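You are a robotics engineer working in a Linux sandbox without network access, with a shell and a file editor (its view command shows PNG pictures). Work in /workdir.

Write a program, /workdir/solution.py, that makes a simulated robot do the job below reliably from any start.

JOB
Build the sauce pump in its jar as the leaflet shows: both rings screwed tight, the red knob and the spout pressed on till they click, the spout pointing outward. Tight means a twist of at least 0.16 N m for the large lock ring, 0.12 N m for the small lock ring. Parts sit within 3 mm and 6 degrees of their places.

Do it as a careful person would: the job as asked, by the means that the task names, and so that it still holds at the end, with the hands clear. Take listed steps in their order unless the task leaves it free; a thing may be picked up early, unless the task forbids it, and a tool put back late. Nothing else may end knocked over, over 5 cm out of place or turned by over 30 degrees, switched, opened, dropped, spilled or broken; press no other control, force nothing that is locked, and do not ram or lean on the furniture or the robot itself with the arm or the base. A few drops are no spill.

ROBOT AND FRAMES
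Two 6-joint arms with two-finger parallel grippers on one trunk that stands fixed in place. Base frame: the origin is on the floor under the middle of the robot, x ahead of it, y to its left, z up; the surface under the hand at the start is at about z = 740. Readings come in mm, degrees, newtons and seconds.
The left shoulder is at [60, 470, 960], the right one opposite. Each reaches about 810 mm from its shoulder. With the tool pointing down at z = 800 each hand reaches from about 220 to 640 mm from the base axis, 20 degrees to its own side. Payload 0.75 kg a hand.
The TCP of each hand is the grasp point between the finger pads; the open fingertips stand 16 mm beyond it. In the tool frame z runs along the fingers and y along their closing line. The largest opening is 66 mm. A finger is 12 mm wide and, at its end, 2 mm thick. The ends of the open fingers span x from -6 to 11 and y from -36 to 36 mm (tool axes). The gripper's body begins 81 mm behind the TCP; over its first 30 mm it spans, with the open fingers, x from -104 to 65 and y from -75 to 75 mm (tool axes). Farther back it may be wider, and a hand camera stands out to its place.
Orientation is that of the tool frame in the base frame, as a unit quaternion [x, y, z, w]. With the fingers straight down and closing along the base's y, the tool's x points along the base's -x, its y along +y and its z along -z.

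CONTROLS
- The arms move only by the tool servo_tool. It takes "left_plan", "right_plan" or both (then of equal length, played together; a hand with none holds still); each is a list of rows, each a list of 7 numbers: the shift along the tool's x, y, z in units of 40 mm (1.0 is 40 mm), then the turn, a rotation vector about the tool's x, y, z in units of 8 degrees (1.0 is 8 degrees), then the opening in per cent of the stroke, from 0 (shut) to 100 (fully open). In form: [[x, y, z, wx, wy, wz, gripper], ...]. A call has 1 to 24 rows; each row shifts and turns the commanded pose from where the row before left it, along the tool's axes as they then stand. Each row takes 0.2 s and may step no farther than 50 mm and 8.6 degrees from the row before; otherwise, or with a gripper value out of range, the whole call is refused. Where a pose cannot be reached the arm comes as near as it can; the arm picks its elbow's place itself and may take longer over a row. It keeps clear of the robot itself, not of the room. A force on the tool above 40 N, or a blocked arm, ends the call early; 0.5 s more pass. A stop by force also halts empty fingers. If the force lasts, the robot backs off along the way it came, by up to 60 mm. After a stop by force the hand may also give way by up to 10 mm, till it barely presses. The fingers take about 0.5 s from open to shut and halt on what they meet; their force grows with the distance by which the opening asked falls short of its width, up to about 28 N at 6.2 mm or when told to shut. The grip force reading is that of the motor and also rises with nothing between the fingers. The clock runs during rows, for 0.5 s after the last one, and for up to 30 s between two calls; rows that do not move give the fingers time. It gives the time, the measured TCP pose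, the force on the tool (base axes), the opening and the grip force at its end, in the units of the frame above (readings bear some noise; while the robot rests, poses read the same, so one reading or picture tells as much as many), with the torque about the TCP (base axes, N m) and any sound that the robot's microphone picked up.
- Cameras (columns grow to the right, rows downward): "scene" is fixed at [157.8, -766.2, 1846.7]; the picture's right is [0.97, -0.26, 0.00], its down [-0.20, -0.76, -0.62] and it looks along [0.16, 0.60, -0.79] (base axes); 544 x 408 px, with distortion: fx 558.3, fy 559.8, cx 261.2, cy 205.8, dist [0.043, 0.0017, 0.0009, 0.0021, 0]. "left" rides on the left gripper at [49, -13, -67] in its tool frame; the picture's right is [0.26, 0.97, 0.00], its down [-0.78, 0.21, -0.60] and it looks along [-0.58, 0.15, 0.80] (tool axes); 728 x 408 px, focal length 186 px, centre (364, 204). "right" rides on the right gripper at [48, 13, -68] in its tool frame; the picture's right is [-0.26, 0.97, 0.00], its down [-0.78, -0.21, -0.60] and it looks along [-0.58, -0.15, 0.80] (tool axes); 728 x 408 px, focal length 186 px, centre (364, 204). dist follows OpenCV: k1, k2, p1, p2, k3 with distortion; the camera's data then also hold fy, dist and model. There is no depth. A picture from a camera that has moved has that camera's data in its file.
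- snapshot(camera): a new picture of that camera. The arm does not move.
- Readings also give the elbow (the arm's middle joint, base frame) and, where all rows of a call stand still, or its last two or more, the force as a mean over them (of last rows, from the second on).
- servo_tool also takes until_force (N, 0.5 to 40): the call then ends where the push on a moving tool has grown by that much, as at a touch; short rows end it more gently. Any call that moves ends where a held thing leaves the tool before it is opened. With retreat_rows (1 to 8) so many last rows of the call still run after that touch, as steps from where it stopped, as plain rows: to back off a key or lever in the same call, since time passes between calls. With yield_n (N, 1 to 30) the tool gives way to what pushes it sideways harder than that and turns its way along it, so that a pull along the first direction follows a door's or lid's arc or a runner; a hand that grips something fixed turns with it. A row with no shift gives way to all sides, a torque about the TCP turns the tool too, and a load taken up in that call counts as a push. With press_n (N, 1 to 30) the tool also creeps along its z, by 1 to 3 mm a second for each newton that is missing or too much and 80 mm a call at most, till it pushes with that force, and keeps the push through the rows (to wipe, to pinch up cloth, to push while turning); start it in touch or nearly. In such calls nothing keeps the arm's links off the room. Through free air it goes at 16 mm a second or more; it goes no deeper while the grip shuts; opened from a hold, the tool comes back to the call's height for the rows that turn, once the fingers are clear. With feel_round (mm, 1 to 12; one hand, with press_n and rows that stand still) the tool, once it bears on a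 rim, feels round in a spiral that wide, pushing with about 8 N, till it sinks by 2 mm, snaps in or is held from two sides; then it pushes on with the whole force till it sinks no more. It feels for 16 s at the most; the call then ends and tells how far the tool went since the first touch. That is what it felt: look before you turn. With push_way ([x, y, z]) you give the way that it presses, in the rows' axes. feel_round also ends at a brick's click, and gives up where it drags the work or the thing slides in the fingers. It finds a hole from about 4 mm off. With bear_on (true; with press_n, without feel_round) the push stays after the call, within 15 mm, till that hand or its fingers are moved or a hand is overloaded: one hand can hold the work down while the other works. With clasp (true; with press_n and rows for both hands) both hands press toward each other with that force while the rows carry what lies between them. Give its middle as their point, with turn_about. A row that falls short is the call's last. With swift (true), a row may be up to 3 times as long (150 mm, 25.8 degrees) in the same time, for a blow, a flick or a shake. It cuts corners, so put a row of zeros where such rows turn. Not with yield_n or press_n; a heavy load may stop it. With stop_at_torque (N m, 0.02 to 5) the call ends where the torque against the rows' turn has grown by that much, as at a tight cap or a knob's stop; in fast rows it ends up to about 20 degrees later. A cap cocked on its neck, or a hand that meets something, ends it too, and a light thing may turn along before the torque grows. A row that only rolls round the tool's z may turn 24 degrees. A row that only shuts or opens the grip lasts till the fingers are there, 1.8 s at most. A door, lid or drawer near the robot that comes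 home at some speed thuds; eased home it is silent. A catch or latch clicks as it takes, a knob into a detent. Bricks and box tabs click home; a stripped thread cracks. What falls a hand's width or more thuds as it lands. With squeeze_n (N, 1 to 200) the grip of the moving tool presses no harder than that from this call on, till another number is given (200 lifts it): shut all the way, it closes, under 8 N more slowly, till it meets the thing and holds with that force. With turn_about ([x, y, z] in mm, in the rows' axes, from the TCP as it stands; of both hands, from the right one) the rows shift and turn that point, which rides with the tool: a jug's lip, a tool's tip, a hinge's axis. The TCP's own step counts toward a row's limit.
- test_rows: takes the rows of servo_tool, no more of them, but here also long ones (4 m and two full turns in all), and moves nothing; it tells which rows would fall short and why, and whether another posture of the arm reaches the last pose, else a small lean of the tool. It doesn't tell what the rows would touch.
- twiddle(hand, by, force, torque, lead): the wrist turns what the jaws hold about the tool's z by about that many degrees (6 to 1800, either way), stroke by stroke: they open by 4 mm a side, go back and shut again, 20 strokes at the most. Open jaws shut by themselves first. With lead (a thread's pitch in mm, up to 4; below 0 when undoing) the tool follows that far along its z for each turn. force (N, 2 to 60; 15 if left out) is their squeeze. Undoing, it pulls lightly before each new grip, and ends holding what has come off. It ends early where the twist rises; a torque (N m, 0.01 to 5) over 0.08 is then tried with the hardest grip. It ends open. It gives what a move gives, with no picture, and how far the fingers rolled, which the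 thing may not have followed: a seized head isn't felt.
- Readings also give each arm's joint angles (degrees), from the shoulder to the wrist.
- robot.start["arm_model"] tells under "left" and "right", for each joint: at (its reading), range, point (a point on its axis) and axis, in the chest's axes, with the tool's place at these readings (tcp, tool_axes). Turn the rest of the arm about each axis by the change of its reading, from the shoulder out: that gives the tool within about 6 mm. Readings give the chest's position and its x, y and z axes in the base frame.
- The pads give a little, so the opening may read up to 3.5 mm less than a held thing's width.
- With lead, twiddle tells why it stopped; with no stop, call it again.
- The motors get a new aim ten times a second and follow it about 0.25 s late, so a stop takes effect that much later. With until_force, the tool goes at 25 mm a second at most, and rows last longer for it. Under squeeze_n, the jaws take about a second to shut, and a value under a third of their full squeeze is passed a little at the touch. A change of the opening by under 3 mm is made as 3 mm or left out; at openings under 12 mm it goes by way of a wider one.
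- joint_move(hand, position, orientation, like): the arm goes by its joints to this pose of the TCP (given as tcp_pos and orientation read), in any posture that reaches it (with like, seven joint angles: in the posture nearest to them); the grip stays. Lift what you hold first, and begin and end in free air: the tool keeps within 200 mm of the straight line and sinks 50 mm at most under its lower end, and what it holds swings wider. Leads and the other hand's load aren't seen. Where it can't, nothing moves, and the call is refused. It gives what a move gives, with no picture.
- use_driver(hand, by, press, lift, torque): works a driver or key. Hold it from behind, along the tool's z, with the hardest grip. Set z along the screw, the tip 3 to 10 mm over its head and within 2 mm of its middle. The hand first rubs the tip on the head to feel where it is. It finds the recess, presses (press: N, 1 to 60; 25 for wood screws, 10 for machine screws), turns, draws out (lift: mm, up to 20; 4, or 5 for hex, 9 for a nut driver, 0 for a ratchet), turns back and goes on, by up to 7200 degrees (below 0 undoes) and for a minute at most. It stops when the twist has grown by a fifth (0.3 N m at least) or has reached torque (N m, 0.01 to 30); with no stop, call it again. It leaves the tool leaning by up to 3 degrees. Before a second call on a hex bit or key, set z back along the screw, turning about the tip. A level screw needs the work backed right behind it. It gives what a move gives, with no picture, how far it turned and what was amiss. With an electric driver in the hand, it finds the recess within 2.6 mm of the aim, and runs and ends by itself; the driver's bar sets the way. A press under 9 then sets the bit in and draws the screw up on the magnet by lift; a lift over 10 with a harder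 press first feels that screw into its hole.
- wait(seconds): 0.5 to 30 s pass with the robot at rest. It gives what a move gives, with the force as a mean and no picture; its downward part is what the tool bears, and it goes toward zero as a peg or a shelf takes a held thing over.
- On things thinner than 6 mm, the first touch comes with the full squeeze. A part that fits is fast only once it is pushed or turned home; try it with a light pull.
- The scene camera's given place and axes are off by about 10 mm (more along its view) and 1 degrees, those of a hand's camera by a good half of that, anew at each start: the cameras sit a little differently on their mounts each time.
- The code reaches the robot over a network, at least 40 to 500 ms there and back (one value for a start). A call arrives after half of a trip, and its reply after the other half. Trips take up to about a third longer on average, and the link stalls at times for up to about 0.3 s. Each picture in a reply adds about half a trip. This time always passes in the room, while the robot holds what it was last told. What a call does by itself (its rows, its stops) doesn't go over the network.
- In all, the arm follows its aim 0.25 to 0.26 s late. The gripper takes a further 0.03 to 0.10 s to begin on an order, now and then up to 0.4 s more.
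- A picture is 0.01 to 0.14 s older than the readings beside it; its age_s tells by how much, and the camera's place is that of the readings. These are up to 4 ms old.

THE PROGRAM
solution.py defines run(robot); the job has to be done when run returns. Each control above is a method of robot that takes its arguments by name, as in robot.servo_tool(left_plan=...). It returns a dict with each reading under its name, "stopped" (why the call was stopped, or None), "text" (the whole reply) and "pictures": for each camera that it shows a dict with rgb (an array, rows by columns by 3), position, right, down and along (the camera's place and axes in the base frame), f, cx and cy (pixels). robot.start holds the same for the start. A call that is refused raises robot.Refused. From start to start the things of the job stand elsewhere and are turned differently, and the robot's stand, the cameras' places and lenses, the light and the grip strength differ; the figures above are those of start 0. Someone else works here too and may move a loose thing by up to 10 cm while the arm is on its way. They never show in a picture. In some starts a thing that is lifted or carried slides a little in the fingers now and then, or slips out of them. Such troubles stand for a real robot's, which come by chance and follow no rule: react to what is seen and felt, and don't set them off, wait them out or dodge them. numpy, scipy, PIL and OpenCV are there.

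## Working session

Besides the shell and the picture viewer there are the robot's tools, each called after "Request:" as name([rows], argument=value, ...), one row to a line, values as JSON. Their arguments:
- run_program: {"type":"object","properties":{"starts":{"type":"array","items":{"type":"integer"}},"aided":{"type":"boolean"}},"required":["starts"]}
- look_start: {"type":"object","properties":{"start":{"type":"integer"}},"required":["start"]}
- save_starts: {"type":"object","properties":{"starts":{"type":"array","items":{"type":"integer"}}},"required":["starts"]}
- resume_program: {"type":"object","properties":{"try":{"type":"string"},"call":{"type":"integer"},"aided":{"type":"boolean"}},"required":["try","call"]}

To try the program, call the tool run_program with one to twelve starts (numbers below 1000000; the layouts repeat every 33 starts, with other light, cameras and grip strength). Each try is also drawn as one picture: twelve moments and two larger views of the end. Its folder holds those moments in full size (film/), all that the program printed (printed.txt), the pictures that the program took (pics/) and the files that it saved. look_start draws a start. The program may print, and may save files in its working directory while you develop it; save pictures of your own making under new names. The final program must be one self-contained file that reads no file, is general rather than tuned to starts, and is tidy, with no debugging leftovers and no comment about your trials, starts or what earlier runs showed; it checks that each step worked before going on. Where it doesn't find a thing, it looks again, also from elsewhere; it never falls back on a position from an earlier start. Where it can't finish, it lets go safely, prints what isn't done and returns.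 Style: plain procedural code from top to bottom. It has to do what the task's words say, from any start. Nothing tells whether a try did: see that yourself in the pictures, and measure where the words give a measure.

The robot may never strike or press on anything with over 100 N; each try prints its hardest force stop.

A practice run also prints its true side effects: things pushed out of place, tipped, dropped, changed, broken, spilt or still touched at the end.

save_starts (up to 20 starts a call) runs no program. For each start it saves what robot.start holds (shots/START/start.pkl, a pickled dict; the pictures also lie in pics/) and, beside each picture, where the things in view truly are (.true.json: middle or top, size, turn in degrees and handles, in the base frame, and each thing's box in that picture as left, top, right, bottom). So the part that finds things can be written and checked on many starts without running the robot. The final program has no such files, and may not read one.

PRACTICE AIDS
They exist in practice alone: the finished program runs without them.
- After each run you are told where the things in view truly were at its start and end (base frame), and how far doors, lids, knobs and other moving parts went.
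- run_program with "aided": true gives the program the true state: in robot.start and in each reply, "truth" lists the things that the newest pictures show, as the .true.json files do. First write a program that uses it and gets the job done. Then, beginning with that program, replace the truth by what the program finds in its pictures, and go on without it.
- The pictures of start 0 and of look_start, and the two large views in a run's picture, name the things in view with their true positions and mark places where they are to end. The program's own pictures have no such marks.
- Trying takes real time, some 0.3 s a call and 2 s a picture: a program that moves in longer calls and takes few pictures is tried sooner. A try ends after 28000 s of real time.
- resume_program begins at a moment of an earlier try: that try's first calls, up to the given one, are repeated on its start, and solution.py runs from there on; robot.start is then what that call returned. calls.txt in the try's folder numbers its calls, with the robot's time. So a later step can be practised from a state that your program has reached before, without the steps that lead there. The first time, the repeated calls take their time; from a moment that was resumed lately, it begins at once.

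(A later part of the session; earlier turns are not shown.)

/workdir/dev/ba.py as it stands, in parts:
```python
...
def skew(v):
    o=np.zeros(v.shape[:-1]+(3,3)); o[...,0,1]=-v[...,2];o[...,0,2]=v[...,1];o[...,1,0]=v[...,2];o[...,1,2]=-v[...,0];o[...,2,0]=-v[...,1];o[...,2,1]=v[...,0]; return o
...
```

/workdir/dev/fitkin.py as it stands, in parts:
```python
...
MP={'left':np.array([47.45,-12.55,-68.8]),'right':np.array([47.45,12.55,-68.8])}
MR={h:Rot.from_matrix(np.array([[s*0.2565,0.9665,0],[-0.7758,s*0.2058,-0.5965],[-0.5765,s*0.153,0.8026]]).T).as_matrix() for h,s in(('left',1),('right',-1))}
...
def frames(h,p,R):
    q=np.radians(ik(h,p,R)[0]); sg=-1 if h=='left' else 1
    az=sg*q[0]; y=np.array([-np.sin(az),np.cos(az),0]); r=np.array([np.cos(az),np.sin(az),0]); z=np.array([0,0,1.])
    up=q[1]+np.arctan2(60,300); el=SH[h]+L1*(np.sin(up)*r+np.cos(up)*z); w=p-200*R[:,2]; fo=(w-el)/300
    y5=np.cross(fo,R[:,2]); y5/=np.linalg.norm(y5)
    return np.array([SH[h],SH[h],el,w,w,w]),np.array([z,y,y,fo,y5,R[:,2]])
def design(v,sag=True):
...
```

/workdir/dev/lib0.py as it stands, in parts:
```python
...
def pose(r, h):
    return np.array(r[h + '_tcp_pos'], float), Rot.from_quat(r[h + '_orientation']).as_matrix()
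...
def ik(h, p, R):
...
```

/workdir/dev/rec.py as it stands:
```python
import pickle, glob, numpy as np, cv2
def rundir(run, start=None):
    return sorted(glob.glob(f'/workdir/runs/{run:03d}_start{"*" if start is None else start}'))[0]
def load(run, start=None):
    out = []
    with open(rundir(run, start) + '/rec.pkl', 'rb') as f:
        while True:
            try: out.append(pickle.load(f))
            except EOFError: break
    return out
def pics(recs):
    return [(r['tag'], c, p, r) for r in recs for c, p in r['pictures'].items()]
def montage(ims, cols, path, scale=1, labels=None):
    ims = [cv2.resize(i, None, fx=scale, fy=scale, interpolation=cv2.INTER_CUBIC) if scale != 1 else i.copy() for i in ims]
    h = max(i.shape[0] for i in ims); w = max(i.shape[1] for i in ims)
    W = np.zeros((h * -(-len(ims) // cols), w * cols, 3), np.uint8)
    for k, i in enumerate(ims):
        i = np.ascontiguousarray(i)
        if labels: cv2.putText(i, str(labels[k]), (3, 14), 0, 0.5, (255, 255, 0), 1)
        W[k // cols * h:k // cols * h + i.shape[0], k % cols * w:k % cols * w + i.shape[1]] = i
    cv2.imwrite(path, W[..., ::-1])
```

```bash
cd /workdir; cat > tmp/t.py <<'EOF'
import sys; sys.path.insert(0,'/workdir/dev')
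from fitkin import *
J=[0,1,3,4,5,6]
for s in (26,0):
    V,P,T,A=pickle.load(open(f'/workdir/tmp/ba_7_{s}.pkl','rb'))
    last={}
    for v in V:
        h=v['h']; R=v['R']@MR[h].T; p=v['p']-R@MP[h]; v['q']=np.radians(ik(h,p,R)[0][J]); v['dq']=np.sign(v['q']-last.get(h,v['q'])); last[h]=v['q']; v['fr']=frames(h,p,R)
    V=[v for i,v in enumerate(V) if v['tag']=='rand']
    for name in ('none','lin','sincos','dir','links','tsign','tilt','lin+links','sincos+links'):
        M=[];Y=[]
        for v in V:
            D,t=design(v); E=[np.zeros((6,1))]; O,Ax=v['fr']
            if 'lin' in name.split('+'): E.append(D[:,:6]*(v['q']-[.5,.3,1.4,0,1.4,.5]))
            if 'sincos' in name: E+=[D[:,:6]*np.sin(v['q']),D[:,:6]*np.cos(v['q'])]
            if name=='dir': E.append(D[:,:6]*v['dq'])
            if name=='tsign': E.append(D[:,1:5]*np.tanh(np.array(t)/.1))
            if 'links' in name: E.append(np.c_[np.r_[(O[2]-O[1])/300,0,0,0],np.r_[Ax[3],0,0,0],np.r_[Ax[1],0,0,0],np.r_[np.eye(3),np.zeros((3,3))]]*3)
            if name=='tilt': E.append(np.array([np.r_[np.cross(a,v['p']-O[0]),a]*np.pi/180 for a in np.eye(3)[:2]]).T)
            D=np.concatenate([D]+E,1); Z=np.zeros_like(D)
            G=np.zeros((6,7)); G[:3,:3]=np.eye(3); G[:3,3:6]=-skew(v['p']-[400,0,740])*np.pi/180; G[3:,3:6]=np.eye(3)*np.pi/180; G[:3,6]=(v['p']-[400,0,740])/100
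            W=np.diag([1/.3]*3+[57.3/.05]*3)
            M.append(W@np.c_[(np.c_[D,Z] if v['h']=='left' else np.c_[Z,D]),G]); Y.append(W@np.r_[v['pt']-v['p'],Rot.from_matrix(v['Rt']@v['R'].T).as_rotvec()])
        M=np.vstack(M);Y=np.concatenate(Y); n=D.shape[1]
        pr=np.r_[np.tile([3]*6+[1]*4+[5]*3+[.6]*3+[1]*(n-16),2),20,20,20,5,5,5,3]
        x=np.linalg.solve(M.T@M+np.diag(1/pr**2),M.T@Y); res=(Y-M@x).reshape(-1,6)*([.3]*3+[.05]*3)
        print(s,name,'res',res.std(0), x[17:n],x[n+17:2*n])
EOF
python3 tmp/t.py
```

```text
26 none res [0.74 0.77 0.92 0.07 0.15 0.1 ] [] []
26 lin res [0.73 0.76 0.89 0.07 0.15 0.09] [ 0.06 -0.04 -0.04 -0.15 -0.47  0.  ] [ 0.02  1.77  0.14 -0.49  0.   -0.03]
26 sincos res [0.7  0.75 0.88 0.07 0.15 0.1 ] [-0.25 -0.51 -0.48  0.03 -0.44  0.   -0.6   0.42  0.22  0.12  0.61  0.06] [ 0.12  2.87 -0.2  -0.44  0.06 -0.02  0.16  0.68 -0.15 -0.03  0.07  0.08]
26 dir res [0.75 0.75 0.9  0.07 0.15 0.1 ] [ 0.01 -0.04 -0.01 -0.   -0.    0.01] [ 0.01 -0.01 -0.   -0.04  0.03  0.01]
26 links res [0.71 0.75 0.9  0.06 0.14 0.09] [ 0.2  -0.26  0.15  0.08 -0.18  0.54] [-0.1   0.37 -1.14 -0.09  0.1  -0.52]
26 tsign res [0.74 0.77 0.92 0.07 0.15 0.1 ] [ 0.02 -0.03 -0.03  0.  ] [-0.03 -0.02  0.17  0.04]
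26 tilt res [0.74 0.74 0.9  0.07 0.15 0.1 ] [-0.36  0.08] [-0.36 -0.08]
26 lin+links res [0.71 0.73 0.88 0.06 0.14 0.09] [ 0.01  0.69  0.3   0.1  -0.06  0.01 -0.43 -0.18  0.14  0.08 -0.23  0.88] [-0.01  1.17 -0.36  0.34 -0.53 -0.03  0.29  0.63 -1.11 -0.09  0.15 -0.85]
26 sincos+links res [0.67 0.73 0.87 0.06 0.14 0.09] [-0.28  0.38 -0.63  0.21 -0.26  0.   -0.56  0.62  0.    0.12  0.48  0.05 -0.39 -0.05  0.13  0.09 -0.29  0.76] [-0.05  1.9  -0.15  0.47 -0.27 -0.01 -0.07  0.44  0.43 -0.02  0.58  0.07  0.26  0.65 -1.1  -0.11  0.22 -0.72]
0 none res [0.52 0.54 0.56 0.05 0.09 0.05] [] []
0 lin res [0.5  0.5  0.54 0.05 0.09 0.05] [-0.08  0.12  0.35 -0.03  0.15 -0.  ] [-0.02  0.04  0.11 -2.57  0.06 -0.02]
0 sincos res [0.46 0.49 0.55 0.05 0.08 0.05] [ 0.   -0.38  0.3   0.01  0.44 -0.06  0.16 -0.74 -0.42 -0.12 -0.12 -0.11] [ 0.03  0.96 -0.47 -2.52  0.53  0.02  0.05  1.12  0.01 -0.32  0.29  0.13]
0 dir res [0.51 0.54 0.54 0.05 0.09 0.05] [-0.02  0.01  0.03  0.01  0.    0.02] [-0.02 -0.01 -0.01 -0.01 -0.   -0.03]
0 links res [0.44 0.47 0.52 0.05 0.08 0.05] [ 0.3   0.53 -0.13 -0.02 -0.09  0.46] [-0.16  0.13  0.45 -0.    0.14 -0.51]
0 tsign res [0.52 0.54 0.56 0.05 0.09 0.05] [ 0.02 -0.04  0.04  0.09] [-0.   -0.06  0.07  0.42]
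0 tilt res [0.5  0.52 0.54 0.04 0.08 0.05] [-0.37 -0.1 ] [-0.53  0.22]
0 lin+links res [0.43 0.47 0.5  0.05 0.08 0.05] [-0.02  0.31 -0.27 -0.69 -0.58  0.01  0.47  0.71 -0.11 -0.02 -0.17  0.41] [-0.   -0.42 -0.01 -2.36 -0.05 -0.   -0.17  0.04  0.44 -0.    0.22 -0.46]
0 sincos+links res [0.43 0.46 0.5  0.05 0.08 0.05] [ 0.06  0.41 -0.05 -0.64  0.28 -0.07  0.13 -0.    0.25 -0.11  0.71 -0.13  0.38  0.7  -0.1  -0.03 -0.2   0.23] [-0.01  0.5  -0.31 -2.25  0.61  0.02 -0.02  0.71  0.15 -0.33  0.43  0.13 -0.11  0.15  0.43  0.    0.25 -0.27]
```

```bash
cd /workdir
cat > tmp/t.py <<'EOF'
import sys; sys.path.insert(0,'dev')
from rec import *
exec(open('dev/lib0.py').read())
np.set_printoptions(precision=4)
for s in (0,26):
  R=load(7,s)
  for h in ['left','right']:
    for tag in ('rand','fine'):
      M=[]
      for i,r in enumerate(R):
        if r['tag']==tag and 'clock' in r and h in R[i+1]['pictures']:
            p,Q=pose(r,h); c=R[i+1]['pictures'][h]
            M.append(np.r_[Q.T@(c['position']-p),Rot.from_matrix(Q.T@np.c_[c['right'],c['down'],c['along']]).as_rotvec(degrees=True)])
      M=np.array(M); print(s,h,tag,np.median(M,0),M.std(0))
print(R[1]['text'].split('\n')[:3],[r for r in R if 'taken' in r][0]['text'],[r for r in R if 'taken' in r][0]['taken'])
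EOF
python3 tmp/t.py
```

```text
0 left rand [ 48.3516 -13.0126 -67.8923 -31.1759 -23.9367  72.432 ] [0.2809 0.3624 0.2375 0.0632 0.0798 0.0842]
0 left fine [ 48.412  -12.9091 -67.8743 -31.1663 -23.9531  72.4193] [0.1609 0.1585 0.1154 0.0381 0.0438 0.0312]
0 right rand [ 47.1491  12.168  -68.8036 -25.7038 -33.3508 100.8144] [0.3646 0.2785 0.2747 0.0874 0.0769 0.0831]
0 right fine [ 47.3716  12.088  -68.8187 -25.6827 -33.344  100.8075] [0.1389 0.181  0.1673 0.0657 0.0432 0.0274]
26 left rand [ 47.2612 -12.4622 -68.8431 -31.1306 -24.0059  72.5108] [0.5406 0.4095 0.6351 0.0978 0.1749 0.0998]
26 left fine [ 47.4793 -12.3871 -68.9017 -31.117  -23.9707  72.4676] [0.1404 0.1752 0.2958 0.048  0.0496 0.0372]
26 right rand [ 46.8609  12.6312 -68.822  -25.6798 -33.3735 100.8713] [0.4751 0.4819 0.4528 0.1    0.0956 0.1314]
26 right fine [ 46.8174  12.5868 -68.982  -25.6909 -33.4222 100.8999] [0.1837 0.2283 0.4323 0.0541 0.0626 0.0524]
['clock: 3.0', 'left_tcp_pos: [300.6, 479.6, 998.6]', 'left_orientation: [-0.003, 1.0, -0.007, -0.002]'] taken 
```

```bash
cd /workdir; mkdir -p src; cat > src/a_kin.py <<'EOF'
"""Builds the sauce pump in its jar, step by step as the leaflet shows.

Lengths are in mm. A pose is a 4 x 4 matrix in the base frame. "True" poses are
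the readings corrected by the joint offsets that the hand cameras reveal.
"""
import cv2
import numpy as np
from scipy import ndimage
from scipy.spatial.transform import Rotation

HANDS = ("left", "right")
UPPER_ARM, ELBOW_OFFSET, FOREARM, HAND = np.hypot(300, 60), np.arctan2(60, 300), 300.0, 200.0
JOINT_LOW = np.radians([-170, -100, 6, -170, 12, -170])
JOINT_HIGH = np.radians([170, 68, 172, 170, 123, 170])
STROKE = 66.0
UP = np.array([0.0, 0.0, 1.0])

state = {"table": 740.0}
arms = {hand: {} for hand in HANDS}


# ---------------------------------------------------------------- geometry

def turn(axis, angle):
    i, j = [(1, 2), (2, 0), (0, 1)][axis]
    matrix = np.eye(3)
    matrix[i, i] = matrix[j, j] = np.cos(angle)
    matrix[j, i] = np.sin(angle)
    matrix[i, j] = -matrix[j, i]
    return matrix


def make_pose(position, rotation=np.eye(3)):
    pose = np.eye(4)
    pose[:3, :3], pose[:3, 3] = rotation, position
    return pose


def upright(x, y, z, yaw=0.0):
    return make_pose([x, y, z], turn(2, yaw))


def inverse(pose):
    return make_pose(-pose[:3, :3].T @ pose[:3, 3], pose[:3, :3].T)


def shifted(pose, shift):
    return make_pose(pose[:3, 3] + shift, pose[:3, :3])


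def small_pose(values):
    return make_pose(values[:3], cv2.Rodrigues(np.array(values[3:6], float))[0])


def apply(pose, points):
    return np.asarray(points) @ pose[:3, :3].T + pose[:3, 3]


def unit(vectors):
    return vectors / np.maximum(np.linalg.norm(vectors, axis=-1, keepdims=True), 1e-9)


def wrap(angle):
    return (angle + np.pi) % (2 * np.pi) - np.pi


def yaw_of(pose):
    return np.arctan2(pose[1, 0], pose[0, 0])


def tilt_of(pose):
    return np.degrees(np.arccos(np.clip(pose[2, 2], -1, 1)))


def pointing(heading, lean=0.0, roll=0.0):
    """Tool axes: fingers down, leaning toward heading (degrees), the camera behind them."""
    return turn(2, np.radians(heading)) @ turn(1, np.radians(180 - lean)) @ turn(2, np.radians(roll))


def robust_fit(residuals, values, spread, scales, prior=None):
    """Gauss-Newton with Cauchy weights of the given scales and a Gaussian prior."""
    values, spread = np.array(values, float), np.asarray(spread, float)
    prior = values.copy() if prior is None else prior
    for scale in scales:
        miss = residuals(values)
        slopes = np.array([(residuals(values + step) - miss) / 1e-4 for step in np.diag(spread * 1e-4)]).T
        weights = 1 / (scale ** 2 + miss ** 2)
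        normal = slopes.T @ (slopes * weights[:, None]) + np.eye(len(values))
        values -= spread * np.linalg.solve(normal, slopes.T @ (miss * weights) + (values - prior) / spread)
    return values, spread * np.sqrt(np.diag(np.linalg.inv(normal)))


# ---------------------------------------------------------------- the arms

def forward(hand, joints):
    forearm = turn(2, joints[0]) @ turn(1, joints[1] + joints[2])
    rotation = forearm @ turn(2, joints[3]) @ turn(1, joints[4]) @ turn(2, joints[5])
    return make_pose(elbow_of(hand, joints) + FOREARM * forearm[:, 2] + HAND * rotation[:, 2], rotation)


def elbow_of(hand, joints):
    slope = joints[1] + ELBOW_OFFSET
    way = [np.sin(slope) * np.cos(joints[0]), np.sin(slope) * np.sin(joints[0]), np.cos(slope)]
    return arms[hand]["shoulder"] + UPPER_ARM * np.array(way)


def joints_for(hand, pose):
    wrist = pose[:3, 3] - HAND * pose[:3, 2] - arms[hand]["shoulder"]
    span = min(np.linalg.norm(wrist), UPPER_ARM + FOREARM)
    waist = np.arctan2(wrist[1], wrist[0])
    rise = np.arccos(np.clip((UPPER_ARM ** 2 + span ** 2 - FOREARM ** 2) / (2 * UPPER_ARM * span), -1, 1))
    bend = np.arccos(np.clip((span ** 2 - UPPER_ARM ** 2 - FOREARM ** 2) / (2 * UPPER_ARM * FOREARM), -1, 1))
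    shoulder = np.arctan2(np.hypot(*wrist[:2]), wrist[2]) - rise - ELBOW_OFFSET
    elbow = bend + ELBOW_OFFSET
    rest = (turn(2, waist) @ turn(1, shoulder + elbow)).T @ pose[:3, :3]
    return np.array([waist, shoulder, elbow, np.arctan2(rest[1, 2], rest[0, 2]),
                     np.arccos(np.clip(rest[2, 2], -1, 1)), np.arctan2(rest[2, 1], -rest[2, 0])])


def reach_margin(hand, pose):
    """Degrees to the nearest joint limit or to the stretched elbow; below 0 out of reach."""
    joints = joints_for(hand, pose)
    stretch = joints[2] - ELBOW_OFFSET - np.radians(11)
    joints = joints - arms[hand]["offsets"]
    return np.degrees(min(stretch, (joints - JOINT_LOW).min(), (JOINT_HIGH - joints).min()))


def read_pose(reply, hand):
    return make_pose(reply[hand + "_tcp_pos"], Rotation.from_quat(reply[hand + "_orientation"]).as_matrix())


def true_pose(hand, joints=None):
    joints = arms[hand]["joints"] if joints is None else joints
    return forward(hand, joints + arms[hand]["offsets"])


def camera_pose(picture):
    axes = np.column_stack([picture["right"], picture["down"], picture["along"]])
    return make_pose(picture["position"], Rotation.from_matrix(axes).as_matrix())


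EOF
cat > src/c_calib.py <<'EOF'
# ---------------------------------------------------------------- calibration

def find_features(view, mask):
    grey = cv2.cvtColor(view["rgb"], cv2.COLOR_RGB2GRAY)
    points, words = cv2.SIFT_create(1200, contrastThreshold=0.02).detectAndCompute(grey, mask)
    if words is None:
        return np.zeros((0, 3)), np.zeros((0, 128), np.float32)
    pixels = np.array([point.pt for point in points]) - 0.25
    return pixel_rays(view, pixels), np.sqrt(words / words.sum(1, keepdims=True))


def plane_miss(first, second, baseline):
    """How far two rays are from meeting, as an angle."""
    across_first, across_second = np.cross(baseline, first), np.cross(baseline, second)
    size = np.sqrt((across_first ** 2).sum(-1) + (across_second ** 2).sum(-1))
    return (across_first * second).sum(-1) / np.maximum(size, 1e-9)


def match_features(views, features, slack):
    pairs = []
    for i in range(len(views)):
        for j in range(i):
            (rays_i, words_i), (rays_j, words_j) = features[i], features[j]
            pose_i, pose_j = views[i]["pose"], views[j]["pose"]
            if min(len(rays_i), len(rays_j)) < 10 or np.linalg.norm(pose_i[:3, 3] - pose_j[:3, 3]) > 450:
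                continue
            likeness = words_i @ words_j.T
            rows, best = np.arange(len(rays_i)), likeness.argmax(1)
            top, mutual = likeness[rows, best], likeness.argmax(0)[best] == rows
            likeness[rows, best] = 0
            miss = plane_miss(rays_i @ pose_i[:3, :3].T, rays_j[best] @ pose_j[:3, :3].T, pose_j[:3, 3] - pose_i[:3, 3])
            good = np.flatnonzero(mutual & (1 - top < 0.55 * (1 - likeness.max(1))) & (abs(miss) < slack))
            if len(good) >= 8:
                pairs += [(i, j, *rays_i[k], *rays_j[best[k]]) for k in good[:: 1 + len(good) // 120]]
    return np.array(pairs).reshape(-1, 8)


def calibrate(views):
    """Finds joint offsets and camera mounts with which the rays of matched features meet."""
    masks = {}
    for hand in HANDS:
        brightness = np.array([view["rgb"].max(2) for view in views if view["hand"] == hand])
        masks[hand] = cv2.erode((np.percentile(brightness, 85, axis=0) > 85).astype(np.uint8), np.ones((9, 9)))
    pairs = match_features(views, [find_features(view, masks[view["hand"]]) for view in views], 0.2)
    first, second = pairs[:, 0].astype(int), pairs[:, 1].astype(int)

    def rays(values):
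        for hand, own in zip(HANDS, values.reshape(2, -1)):
            arms[hand]["offsets"] = own[:6]
            arms[hand]["mount"] = arms[hand]["given mount"] @ small_pose(own[6:])
        poses = np.array([place_view(view)["pose"] for view in views])
        return (np.einsum("nij,nj->ni", poses[first, :3, :3], pairs[:, 2:5]),
                np.einsum("nij,nj->ni", poses[second, :3, :3], pairs[:, 5:8]),
                poses[second, :3, 3] - poses[first, :3, 3])

    spread = np.tile(np.r_[np.radians([1, 0.2, 0.2, 2.5, 2.5, 2.5]), 5, 5, 5, np.radians([0.4] * 3)], 2)
    scales = np.r_[np.geomspace(0.06, 0.002, 14), [0.002] * 4]
    values, _ = robust_fit(lambda v: plane_miss(*rays(v)), np.zeros(24), spread / 8, scales)
    ray_first, ray_second, baseline = rays(values)
    good = abs(plane_miss(ray_first, ray_second, baseline)) < 0.003
    normal = np.cross(ray_first, ray_second)
    depth = (np.cross(baseline, ray_second) * normal).sum(1) / np.maximum((normal ** 2).sum(1), 1e-9)
    points = np.array([view["pose"][:3, 3] for view in views])[first] + ray_first * depth[:, None]
    return values, good.mean(), len(good), points[good & (np.linalg.norm(normal, axis=1) > 0.15) & (depth > 50)]


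EOF
cat > src/b_cam.py <<'EOF'
# ---------------------------------------------------------------- pictures

def place_view(view):
    view["tool"] = true_pose(view["hand"], view["joints"])
    view["pose"] = view["tool"] @ arms[view["hand"]]["mount"]
    return view


def pixel_rays(view, pixels):
    flat = (np.asarray(pixels, float) - view["centre"]) / view["f"]
    return unit(np.concatenate([flat, np.ones_like(flat[..., :1])], -1))


def project(view, points):
    local = (points - view["pose"][:3, 3]) @ view["pose"][:3, :3]
    return local[..., :2] / np.maximum(local[..., 2:], 1e-3) * view["f"] + view["centre"]


EOF
cat > dev/offl.py <<'EOF'
import sys, time; sys.path.insert(0,'/workdir/dev')
from rec import *
import glob
for _f in sorted(glob.glob('/workdir/src/[a-y]_*.py')): exec(compile(open(_f).read(),_f,'exec'),globals())
np.set_printoptions(precision=2, suppress=True, linewidth=200)
def old_views(R, usecam=False):
    out=[]; last=None
    for h in HANDS:
        arms[h].update(shoulder=np.array([60.,470 if h=='left' else -470,960]),offsets=np.zeros(6))
        arms[h]['given mount']=arms[h]['mount']=inverse(read_pose(R[0],h))@camera_pose(R[0]['pictures'][h])
        ms=[inverse(read_pose(R[i-1],h))@camera_pose(r['pictures'][h]) for i,r in enumerate(R) if i and h in r['pictures'] and 'clock' in R[i-1]]
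        arms[h]['given mount']=arms[h]['mount']=make_pose(np.median([m[:3,3] for m in ms],0),Rotation.from_matrix([m[:3,:3] for m in ms]).mean().as_matrix())
    for r in R:
        if 'clock' in r: last=r
        for h,p in r['pictures'].items():
            if h=='scene': continue
            T=camera_pose(p)@inverse(arms[h]['given mount'])
            if not usecam: T[:3,3]=last[h+'_tcp_pos']
            out.append(place_view(dict(hand=h,rgb=p['rgb'],f=p['f'],centre=np.array([p['cx']-.5,p['cy']-.5]),joints=joints_for(h,T),tag=r['tag'],truth=r.get('truth'),width=last[h+'_grip_width'])))
    return out
def check_marks(V,truth):
    E=[]
    for t in truth:
        if t['name'] not in ('portion collar','plunger knob','guide bush'): continue
        c=np.array(t['centre']); c[2]=np.mean(t['foot_top_z']); A=np.zeros((3,3));b=np.zeros(3);n=0
        for v in V:
            im=v['rgb'].astype(float); r,g,bl=im[...,0],im[...,1],im[...,2]
            m={'portion collar':(r>g*1.02)&(g>bl*1.9)&(g>r*.6)&(r>60),'plunger knob':(r>1.7*g)&(r>50),'guide bush':(bl>g*1.15)&(bl>1.5*r)&(bl>30)}[t['name']]
            u=project(v,c); k,lab,st,ce=cv2.connectedComponentsWithStats(m.astype(np.uint8))
            if k<2 or not(30<u[0]<700 and 20<u[1]<150): continue
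            i=1+np.argmin(np.linalg.norm(ce[1:]-u,axis=1))
            if np.linalg.norm(ce[i]-u)>5 or st[i,4]<40: continue
            d=v['pose'][:3,:3]@pixel_rays(v,st[i,:2]+st[i,2:4]/2-.5); P=np.eye(3)-np.outer(d,d); A+=P;b+=P@v['pose'][:3,3];n+=1
        if n>3: E.append(np.linalg.solve(A,b)-c)
    return np.array(E)
EOF
cat > tmp/t.py <<'EOF'
exec(open('dev/offl.py').read())
for s in (26,0):
  R=load(7,s)
  for usecam in (0,1):
    for sub in (None,0,1):
        V=old_views(R,usecam); W=[v for v in V if v['tag']=='rand']
        U=W if sub is None else W[sub*12:sub*12+12]+W[30+sub*12:42+sub*12]
        t=time.time(); x,g,n,P=calibrate(U); x=x.reshape(2,12).copy(); x[:,:6]*=57.3; x[:,9:]*=57.3
        for v in V: place_view(v)
        print(s,usecam,sub,'%.0fs'%(time.time()-t),'%.3f'%g,n,x[0],x[1],check_marks(W,R[0]['truth']).ravel().round(1))
EOF
python3 tmp/t.py
```

```text
26 0 None 18s 0.579 26688 [ 0.85 -0.19  0.19  1.32  3.32 -1.38 -0.52 -1.32  1.9  -0.1  -0.13 -0.14] [ 1.7  -0.09 -0.06 -0.48 -3.33  3.32 -7.57 -1.43  0.29  0.44 -0.13  0.06] [-0.6  5.  -1.1  1.4  4.8 -0.2  0.7  4.1  1.1]
26 0 0 4s 0.518 3150 [ 0.07 -0.03 -0.01  1.32  3.19 -1.43 -0.12 -1.28  1.3  -0.03 -0.11 -0.12] [ 0.56 -0.01 -0.02 -0.25 -3.1   3.01 -5.54 -1.59  0.59  0.24 -0.19 -0.01] [4.5 0.2 0.5]
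26 0 1 4s 0.606 4459 [ 0.77  0.    0.04  1.39  3.36 -1.46 -1.24  0.07  0.72 -0.09 -0.15 -0.15] [ 1.33 -0.07 -0.03 -0.3  -3.25  3.16 -5.67 -1.58 -0.12  0.28 -0.23 -0.03] [-0.4  4.3  0.1  0.6  4.5  0.8  0.8  3.6  2.5 -6.1 11.6  4.1]
26 1 None 15s 0.600 26716 [ 1.04  0.01  0.08  1.28  3.17 -1.35 -0.28 -1.57  1.87 -0.15 -0.11 -0.12] [ 1.54  0.05 -0.07 -0.46 -3.47  3.32 -7.12 -0.03 -0.41  0.48 -0.16  0.03] [ 1.1  5.5 -1.4  2.9  7.2  3.9]
26 1 0 4s 0.541 3151 [ 0.11 -0.03  0.    1.32  3.13 -1.42 -0.81 -0.79  1.   -0.05 -0.08 -0.1 ] [ 0.59  0.   -0.01 -0.22 -3.15  3.01 -5.74 -1.31 -0.    0.24 -0.19 -0.01] [ 4.6  0.5  0.7 -2.   0.1  1.3]
26 1 1 4s 0.628 4468 [ 0.94  0.03  0.03  1.29  3.21 -1.41 -0.69 -0.58  1.53 -0.11 -0.07 -0.09] [ 1.24 -0.01 -0.03 -0.35 -3.33  3.19 -5.78 -1.29 -0.25  0.23 -0.19 -0.  ] [ 1.2  4.6 -0.7  2.9  4.4  0.   3.   2.8  1.2]
0 0 None 16s 0.675 33302 [ 0.09 -0.13 -0.08 -1.28 -0.73 -1.85 -4.26  6.59  1.19  0.44 -0.36 -0.3 ] [ 0.9  -0.09  0.07 -3.34  0.42  0.51 -0.   -2.82 -3.43  0.26 -0.1  -0.06] [ 1.5 -2.5 -1.6 -1.3 -2.7  1.7 -1.3 -2.9  0.6]
0 0 0 5s 0.647 5272 [ 0.15 -0.07 -0.05 -1.32 -0.72 -1.72 -4.07  5.56  1.81  0.28 -0.35 -0.29] [ 0.8   0.    0.03 -3.31  0.48  0.48  0.07 -3.13 -2.51  0.18 -0.09 -0.05] [ 1.6 -2.4  0.5 -0.7 -2.6  0.3 -0.8 -2.9 -0.6]
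0 0 1 4s 0.675 4385 [ 0.11 -0.05 -0.03 -1.34 -0.77 -1.84 -4.7   4.76  1.3   0.22 -0.35 -0.29] [ 0.79 -0.01  0.02 -3.32  0.52  0.44 -0.32 -3.25 -2.54  0.24 -0.02  0.  ] [ 1.  -3.5  0.3 -1.2 -3.   0.8 -1.3 -3.1 -0.3]
0 1 None 15s 0.675 33313 [ 0.09 -0.1  -0.09 -1.27 -0.73 -1.84 -4.19  7.54  0.35  0.44 -0.37 -0.3 ] [ 0.89 -0.05  0.04 -3.34  0.37  0.51 -0.16 -2.63 -3.94  0.25 -0.12 -0.07] [ 1.6 -2.3 -0.6 -1.  -2.7  2.2 -1.  -3.   0.9]
0 1 0 4s 0.648 5273 [ 0.14 -0.06 -0.05 -1.27 -0.68 -1.8  -4.27  5.98  1.32  0.29 -0.36 -0.3 ] [ 0.83  0.01  0.02 -3.29  0.44  0.45 -0.24 -3.05 -2.1   0.16 -0.09 -0.05] [ 1.4 -2.4  1.1 -0.3 -2.6  0.6 -0.3 -3.  -0.6]
0 1 1 4s 0.676 4377 [ 0.1  -0.07 -0.04 -1.36 -0.78 -1.79 -4.4   5.95  0.38  0.2  -0.34 -0.28] [ 0.78 -0.    0.02 -3.34  0.41  0.49 -0.38 -2.87 -3.73  0.22 -0.08 -0.04] [ 1.4 -2.8 -1.5 -0.7 -3.2  1.6 -0.8 -3.4  0.4]
```

```bash
cd /workdir; cat > tmp/t.py <<'EOF'
exec(open('dev/offl.py').read())
R=load(7,26); V=old_views(R); h='right'
W=[v for v in V if v['hand']==h and v['tag']=='rand']
mask=cv2.erode((np.percentile(np.array([v['rgb'].max(2) for v in W]),85,axis=0)>85).astype(np.uint8),np.ones((15,15)))
gx,gy=np.meshgrid(np.arange(240,750,20),np.arange(-520,30,20)); G=np.c_[gx.ravel(),gy.ravel(),np.full(gx.size,750)]
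G=G[np.hypot(G[:,0]-60,G[:,1]+470)<740]
C=[]
for x in (290,360,430,500):
 for y in (-450,-370,-290,-210,-130,-50):
  for head in (-30,0,30,60,90):
   for lean in (0,20,35):
    for roll in ((0,) if lean else (0,)) + ((-45,45) if lean==20 else ()):
     for hd in ([head] if lean else [head,head-60 if head<0 else head+40]):
      T=make_pose([x,y,925],pointing(hd,lean,roll))
      if reach_margin(h,T)<6 or joints_for(h,T)[4]<0.45: continue
      v=dict(pose=T@arms[h]['mount'],f=185.9,centre=np.array([364,204.])); u=project(v,G).round().astype(int)
      ok=(u[:,0]>5)&(u[:,0]<722)&(u[:,1]>5)&(u[:,1]<400); ok[ok]=mask[u[ok,1],u[ok,0]]>0
      d=G-v['pose'][:3,3]; n=np.linalg.norm(d,axis=1); q=ok*(250/n)**2*(-d[:,2]/n)**1.0/np.maximum((d/n[:,None])@v['pose'][:3,2],.5)**1
      C.append(((x,y,hd,lean,roll),q,joints_for(h,T)))
print(len(C))
sel=[]
def score(sel):
    q=sum(C[i][1] for i in sel); J=np.array([C[i][2] for i in sel])
    same=sum(C[i][0][:2]==C[j][0][:2] for i in sel for j in sel if i<j)
    return np.log(q+.3).mean()+ (0.03*np.linalg.slogdet(np.cov(J.T)+1e-3*np.eye(6))[1] if len(sel)>2 else 0)-.05*same
for k in range(11): sel.append(max(range(len(C)),key=lambda i:score(sel+[i])))
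for it in range(2):
    for k in range(11): sel[k]=max(range(len(C)),key=lambda i:score(sel[:k]+sel[k+1:]+[i]))
for i in sorted(sel,key=lambda i:C[i][0][1]): print(C[i][0],np.degrees(C[i][2]).round())
q=sum(C[i][1] for i in sel); n=sum(C[i][1]>0.15 for i in sel); print(np.percentile(q,[0,5,50,100]),np.percentile(n,[0,5,50,100]))
EOF
python3 tmp/t.py
```

```text
689
(500, -450, 100, 0, 0) [  3.  20.  89.   0.  71. -97.]
(500, -450, 100, 0, 0) [  3.  20.  89.   0.  71. -97.]
(500, -370, 130, 0, 0) [  13.   21.   86.    0.   72. -117.]
(290, -370, 60, 20, 45) [ 12. -23. 142.  20.  49. -15.]
(430, -290, 60, 35, 0) [ 14.   3. 121.  42.  38. -75.]
(500, -210, -30, 0, 0) [31. 34. 66. -0. 80. 61.]
(290, -210, 30, 35, 0) [ 57. -12. 138. -36.  26.  56.]
(500, -130, -90, 0, 0) [ 38.  46.  45.  -0.  90. 128.]
(500, -130, -90, 0, 0) [ 38.  46.  45.  -0.  90. 128.]
(290, -130, -30, 35, 0) [ 72.  18.  99. -36.  74. 115.]
(430, -50, 130, 0, 0) [ 49.  47.  43.   0.  91. -81.]
[1.06 1.67 3.83 6.98] [ 2.  3.  6. 10.]
```

```bash
cd /workdir; cat > src/d_move.py <<'EOF'
# ---------------------------------------------------------------- moving

def start_arms(robot):
    state["robot"] = robot
    for hand in HANDS:
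        pose = read_pose(robot.start, hand)
        mount = inverse(pose) @ camera_pose(robot.start["pictures"][hand])
        shoulder = np.add(robot.start["arm_model"][hand]["point"][1], robot.start["chest position"])
        play = np.radians([0.12, 0.55, 0.42, 0.3, 0.25, 0.15])
        arms[hand].update({"shoulder": shoulder, "offsets": np.zeros(6), "mount": mount, "given mount": mount,
                           "command": pose, "opening": STROKE, "way": np.ones(6), "lag": np.array([-play, play]),
                           "load": None})
    take_readings(robot.start)


def take_readings(reply):
    for hand in HANDS:
        arms[hand]["joints"] = joints_for(hand, read_pose(reply, hand))
        arms[hand]["width"] = reply[hand + "_grip_width"]
        arms[hand]["force"] = np.array(reply[hand + "_wrist_force"])
    state["reply"] = reply
    return reply


def forget_command(hand):
    """After a stop, or a call that steers by itself, the command lies at the measured pose."""
    arm = arms[hand]
    arm["command"] = forward(hand, arm["joints"])
    arm["lag"] = arm["lag"] - arm["lag"].mean(0)


def rows_through(hand, poses):
    rows, last = [], arms[hand]["command"]
    for pose in poses:
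        step = inverse(last) @ pose
        spin = Rotation.from_matrix(step[:3, :3]).as_rotvec()
        count = int(max(np.linalg.norm(step[:3, 3]) / 48, np.degrees(np.linalg.norm(spin)) / 8.3)) + 1
        for k in range(count):
            shift = Rotation.from_rotvec(-spin * k / count).apply(step[:3, 3] / count)
            rows.append([*(shift / 40).tolist(), *(np.degrees(spin) / 8 / count).tolist(),
                         float(100 * arms[hand]["opening"] / STROKE)])
        last = pose
    return rows


def send(commands, **options):
    """Plays commanded poses, {hand: [pose, ...]}; returns why the robot stopped, or None."""
    rows = {hand: rows_through(hand, poses) for hand, poses in commands.items()}
    length = max(map(len, rows.values()))
    for own in rows.values():
        own += [[0.0] * 6 + own[-1][6:]] * (length - len(own))
    for first in range(0, length, 24):
        plans = {hand + "_plan": own[first:first + 24] for hand, own in rows.items()}
        reply = take_readings(state["robot"].servo_tool(**plans, **options))
        if reply["stopped"] or "out of reach" in reply["text"]:
            for hand in commands:
                forget_command(hand)
            return reply["stopped"] or "out of reach"
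    for hand, poses in commands.items():
        arms[hand]["command"] = poses[-1]
    return None


def joints_along(hand, start, goal, stride):
    """True joint angles on the straight way from one pose to another; the wrist rolls within its range."""
    first, last = joints_for(hand, start), joints_for(hand, goal)
    swing = np.degrees(Rotation.from_matrix(start[:3, :3].T @ goal[:3, :3]).magnitude())
    count = int(max(np.linalg.norm(goal[:3, 3] - start[:3, 3]) / stride, swing / 7.5, abs(last - first)[5] / 0.2)) + 1
    path = []
    for share in np.arange(1, count + 1) / count:
        blend = start + share * (goal - start)
        fingers = unit(blend[:3, 2])
        joints = joints_for(hand, make_pose(blend[:3, 3], np.outer(fingers, UP)))
        joints[5] = first[5] + share * (last[5] - first[5])
        path.append(joints)
    return path


def commands_along(hand, goals, stride):
    """Commanded poses that lead each joint by its friction lag, whichever way it turns."""
    arm, commands = arms[hand], []
    before, start = arm["joints"], true_pose(hand)
    for goal in goals:
        for joints in joints_along(hand, start, goal, stride):
            joints = joints - arm["offsets"]
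            moving = abs(joints - before) > np.radians([0.025, 0.025, 0.035, 0.07, 0.07, 0.15])
            arm["way"] = np.where(moving, np.sign(joints - before), arm["way"])
            before = np.where(moving, joints, before)
            led = joints + np.where(arm["way"] > 0, arm["lag"][1], arm["lag"][0])
            led[2] = max(led[2], ELBOW_OFFSET + 0.08)
            commands.append(forward(hand, led))
        start = goal
    return commands


def learn_lag(hand, before, way_before, goal):
    arm = arms[hand]
    lag = joints_for(hand, arm["command"]) - arm["joints"]
    wanted = (joints_for(hand, goal) - arm["offsets"] - before) * arm["way"]
    went = abs(arm["joints"] - before)
    for j in range(6):
        side = int(arm["way"][j] > 0)
        stuck = went[j] < np.radians(0.02)
        if stuck and wanted[j] < np.radians(0.04):
            continue
        change = lag[j] + stuck * arm["way"][j] * np.radians(0.06) - arm["lag"][side, j]
        if arm["way"][j] == way_before[j] and not stuck or went[j] > np.radians(3):
            arm["lag"][:, j] += change
        else:
            arm["lag"][side, j] += change
            band = np.clip(arm["lag"][1, j] - arm["lag"][0, j], np.radians(0.1), np.radians(2))
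            arm["lag"][1 - side, j] = arm["lag"][side, j] - arm["way"][j] * band


def move_both(goals, stride=40.0, **options):
    """Moves the hands through true poses in free air, {hand: [pose, ...]}."""
    before = {hand: (arms[hand]["joints"], arms[hand]["way"]) for hand in goals}
    commands = {hand: commands_along(hand, poses, stride) for hand, poses in goals.items()}
    stopped = send({hand: poses + poses[-1:] for hand, poses in commands.items()}, **options)
    if not stopped:
        for hand, poses in goals.items():
            learn_lag(hand, *before[hand], poses[-1])
    return stopped


def move(hand, *goals, stride=40.0, **options):
    return move_both({hand: goals}, stride, **options)


def pose_miss(hand, goal):
    miss = inverse(goal) @ true_pose(hand)
    return np.linalg.norm(miss[:3, 3]), np.degrees(Rotation.from_matrix(miss[:3, :3]).magnitude())


def settle(hand, goal, within=0.5, tries=6):
    """Repeats a move until the hand rests at its goal; returns how far off it is."""
    for _ in range(tries):
        distance, angle = pose_miss(hand, goal)
        if distance < within and angle < within or move(hand, goal, stride=20):
            break
    return pose_miss(hand, goal)[0]


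def set_opening(hand, opening, rows=2, **options):
    arms[hand]["opening"] = float(np.clip(opening, 0, STROKE))
    send({hand: [arms[hand]["command"]] * rows}, **options)
    return arms[hand]["width"]


def look(hand):
    picture = state["robot"].snapshot(camera=hand)["pictures"][hand]
    rotation = camera_pose(picture)[:3, :3] @ arms[hand]["given mount"][:3, :3].T
    joints = joints_for(hand, make_pose(state["reply"][hand + "_tcp_pos"], rotation))
    return place_view({"hand": hand, "rgb": np.asarray(picture["rgb"]), "f": picture["f"], "joints": joints,
                       "centre": np.array([picture["cx"], picture["cy"]]) - 0.5, "width": arms[hand]["width"]})


# Hand poses of the first look round: x, y to the hand's own side, height, heading toward the middle, lean.
SURVEY = [(300, 400, 190, 0, 0), (490, 450, 185, 90, 0), (430, 290, 185, 60, 35), (430, 110, 185, 120, 0),
          (300, 120, 200, 40, 0), (300, 150, 185, -20, 30), (480, 150, 185, -80, 0), (490, 260, 190, -20, 25),
          (500, 420, 185, 10, 35), (380, 350, 260, -40, 15)]


def survey():
    views = []
    for k in range(len(SURVEY)):
        goals = {}
        for hand, side, ahead in (("left", 1, 5), ("right", -1, 0)):
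            x, y, height, heading, lean = SURVEY[(k + ahead) % len(SURVEY)]
            goals[hand] = [make_pose([x, side * y, state["table"] + height], pointing(-side * heading, lean))]
        move_both(goals)
        views += [look(hand) for hand in HANDS]
    return views


EOF
cat > dev/wrap.py <<'EOF'
import pickle as _pk, time as _time, traceback as _tb
np.set_printoptions(precision=2, suppress=True, linewidth=200)
def log(*a):
    with open('log.txt', 'a') as f: print('%6.1f #%d' % (state.get('reply', {}).get('clock', 0), _N[0]), *a, file=f)
_N = [0]; _T = {}; TAG = ['']
def _keep(r, name, kw):
    d = dict(r); d['tag'] = TAG[0]; d['call'] = (name, kw); d['n'] = _N[0]
    d['arms'] = {h: {k: v for k, v in arms[h].items() if k in ('offsets', 'mount', 'given mount', 'command', 'shoulder', 'lag', 'way')} for h in HANDS}
    with open('rec.pkl', 'ab') as f: _pk.dump(d, f)
    seen = set()
    for t in r.get('truth') or []:
        n = t['name'] + (' 2' if t['name'] in seen else ''); seen.add(t['name']); _T[n] = t
class _Proxy:
    def __init__(s, robot):
        s._r = robot; s.start = robot.start; s.Refused = robot.Refused; _keep(robot.start, 'start', {})
    def __getattr__(s, name):
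        def call(**kw):
            r = getattr(s._r, name)(**kw); _N[0] += 1; _keep(r, name, kw)
            extra = [l for l in r['text'].split('\n') if l and not l.startswith(('left_', 'right_', 'clock', 'chest', 'left joints', 'right joints'))]
            if name != 'snapshot' and (extra or r['stopped']): log('   >>', name, r['stopped'], extra)
            return r
        return call
def run(robot):
    t = _time.time()
    try: main(_Proxy(robot))
    except Exception:
        log(_tb.format_exc()); print(_tb.format_exc()[-600:])
    log('real time', round(_time.time() - t))
EOF
cat > dev/e4.py <<'EOF'
def main(robot):
    start_arms(robot)
    TAG[0] = 'survey'
    views = survey()
    x, g, n, P = calibrate(views); x = x.reshape(2, 12).copy(); x[:, :6] *= 57.3; x[:, 9:] *= 57.3
    log(g, n, x)
    TAG[0] = 'fine'
    move('left', make_pose([300, 450, 950], pointing(0)))
    for h, sg in (('right', -1), ('left', 1)):
        p0 = np.array([360, sg * 30, 930.])
        for d in ([0, 0, 0], [2, 0, 0], [2, -2, 0], [0, -2, -10], [0, 0, 30], [1, 0, 30], [0, sg * 250, 0], [1, sg * 251, -10]):
            G = make_pose(p0 + d, pointing(-sg * 40)); out = []
            for k in range(6):
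                move(h, G, stride=40 if k == 0 else 20); out.append(pose_miss(h, G))
                if out[-1][0] < 0.4 and out[-1][1] < 0.4: break
            log(h, d, np.array(out).T.round(1).tolist(), np.degrees(np.diff(arms[h]['lag'], axis=0)))
        TAG[0] = 'fingers'
        move(h, make_pose([430, sg * 150, 930], pointing(-sg * 20, 40)))
        for w in (66, 45, 25, 0):
            log(w, set_opening(h, w, 3)); look(h)
        set_opening(h, 66)
        move(h, make_pose([300, sg * 450, 950], pointing(0)))
EOF
cat > dev/build.sh <<'EOF'
#!/bin/sh
cd /workdir; cat src/[a-y]_*.py dev/wrap.py "$1" > solution.py; python3 -m py_compile solution.py
EOF
chmod +x dev/build.sh; dev/build.sh dev/e4.py
```

```text
(no output)
```

Request:
run_program(starts=[26,0], aided=true)

```text
start 26: the program ran to its end; ended at 214 s after 144 calls; force stops 0; side effects: none; picture: runs/008_start26/film.png
truly, at the start (base frame, mm): pump jar middle [429.0, -35.0, 796.0], turned -88.0 degrees; pump body middle [531.0, 350.0, 806.0], turned 176.0 degrees; large valve ball middle [423.0, -250.0, 749.0], turned -121.0 degrees; small valve ball middle [587.0, -332.0, 747.0], turned 11.0 degrees; pump spring middle [636.0, 275.0, 762.0], turned -116.0 degrees; piston rod middle [294.0, 226.0, 798.0], turned 113.0 degrees; pump lid middle [394.0, 179.0, 751.0], turned -75.0 degrees; guide bush middle [317.0, -88.0, 751.0], turned 3.0 degrees; portion collar middle [359.0, -155.0, 745.0], turned 158.0 degrees; portion collar middle [303.0, -164.0, 745.0], turned -92.0 degrees; large lock ring middle [322.0, -14.0, 754.0], turned 107.0 degrees; small lock ring middle [318.0, -301.0, 747.0], turned 91.0 degrees; plunger knob middle [527.0, 9.0, 751.0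], turned -99.0 degrees; pump spout middle [326.0, -232.0, 751.0], turned -7.0 degrees; drying block middle [505.0, -220.0, 750.0], turned -90.0 degrees; sauce pump leaflet middle [720.0, -40.0, 873.0], turned -104.0 degrees
truly, at the end (base frame, mm): pump jar middle [429.0, -35.0, 796.0], turned -88.0 degrees; pump body middle [531.0, 350.0, 806.0], turned 176.0 degrees; large valve ball middle [423.0, -250.0, 749.0], turned -121.0 degrees; small valve ball middle [587.0, -332.0, 747.0], turned 11.0 degrees; pump spring middle [636.0, 275.0, 762.0], turned -116.0 degrees; piston rod middle [294.0, 226.0, 798.0], turned 113.0 degrees; pump lid middle [394.0, 179.0, 751.0], turned -75.0 degrees; guide bush middle [317.0, -88.0, 751.0], turned 3.0 degrees; portion collar middle [359.0, -155.0, 745.0], turned 158.0 degrees; portion collar middle [303.0, -164.0, 745.0], turned -92.0 degrees; large lock ring middle [322.0, -14.0, 754.0], turned 107.0 degrees; small lock ring middle [318.0, -301.0, 747.0], turned 91.0 degrees; plunger knob middle [527.0, 9.0, 751.0], turned -99.0 degrees; pump spout middle [326.0, -232.0, 751.0], turned -7.0 degrees; end knob middle [340.0, 430.0, 750.0], turned 90.0 degrees; wooden grip middle [430.0, 410.0, 780.0], turned 90.0 degrees

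start 0: the program ran to its end; ended at 162 s after 149 calls; force stops 0; side effects: none; picture: runs/008_start0/film.png
truly, at the start (base frame, mm): pump jar middle [326.0, 63.0, 796.0], turned -179.0 degrees; pump body middle [553.0, 246.0, 806.0], turned -177.0 degrees; large valve ball middle [491.0, -47.0, 749.0], turned -145.0 degrees; small valve ball middle [345.0, -59.0, 747.0], turned 137.0 degrees; pump spring middle [559.0, 462.0, 762.0], turned -37.0 degrees; piston rod middle [482.0, 350.0, 798.0], turned 99.0 degrees; pump lid middle [322.0, 214.0, 751.0], turned -93.0 degrees; guide bush middle [326.0, 357.0, 751.0], turned -18.0 degrees; portion collar middle [317.0, -120.0, 745.0], turned -129.0 degrees; portion collar middle [259.0, -238.0, 745.0], turned 151.0 degrees; large lock ring middle [582.0, -180.0, 754.0], turned -37.0 degrees; small lock ring middle [380.0, -142.0, 747.0], turned -59.0 degrees; plunger knob middle [594.0, -111.0, 751.0], turned 93.0 degrees; pump spout middle [529.0, -1.0, 751.0], turned 6.0 degrees; drying block middle [505.0, -170.0, 750.0], turned -90.0 degrees; wooden grip middle [430.0, 460.0, 780.0], turned 90.0 degrees
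truly, at the end (base frame, mm): pump jar middle [326.0, 63.0, 796.0], turned -179.0 degrees; pump body middle [553.0, 246.0, 806.0], turned -177.0 degrees; large valve ball middle [491.0, -47.0, 749.0], turned -145.0 degrees; small valve ball middle [345.0, -59.0, 747.0], turned 137.0 degrees; pump spring middle [559.0, 462.0, 762.0], turned -37.0 degrees; piston rod middle [482.0, 350.0, 798.0], turned 99.0 degrees; pump lid middle [322.0, 214.0, 751.0], turned -93.0 degrees; guide bush middle [326.0, 357.0, 751.0], turned -18.0 degrees; portion collar middle [317.0, -120.0, 745.0], turned -129.0 degrees; portion collar middle [259.0, -238.0, 745.0], turned 151.0 degrees; large lock ring middle [582.0, -180.0, 754.0], turned -37.0 degrees; small lock ring middle [380.0, -142.0, 747.0], turned -59.0 degrees; plunger knob middle [594.0, -111.0, 751.0], turned 93.0 degrees; pump spout middle [529.0, -1.0, 751.0], turned 6.0 degrees; end knob middle [340.0, 480.0, 750.0], turned 90.0 degrees; wooden grip middle [430.0, 460.0, 780.0], turned 90.0 degrees
```

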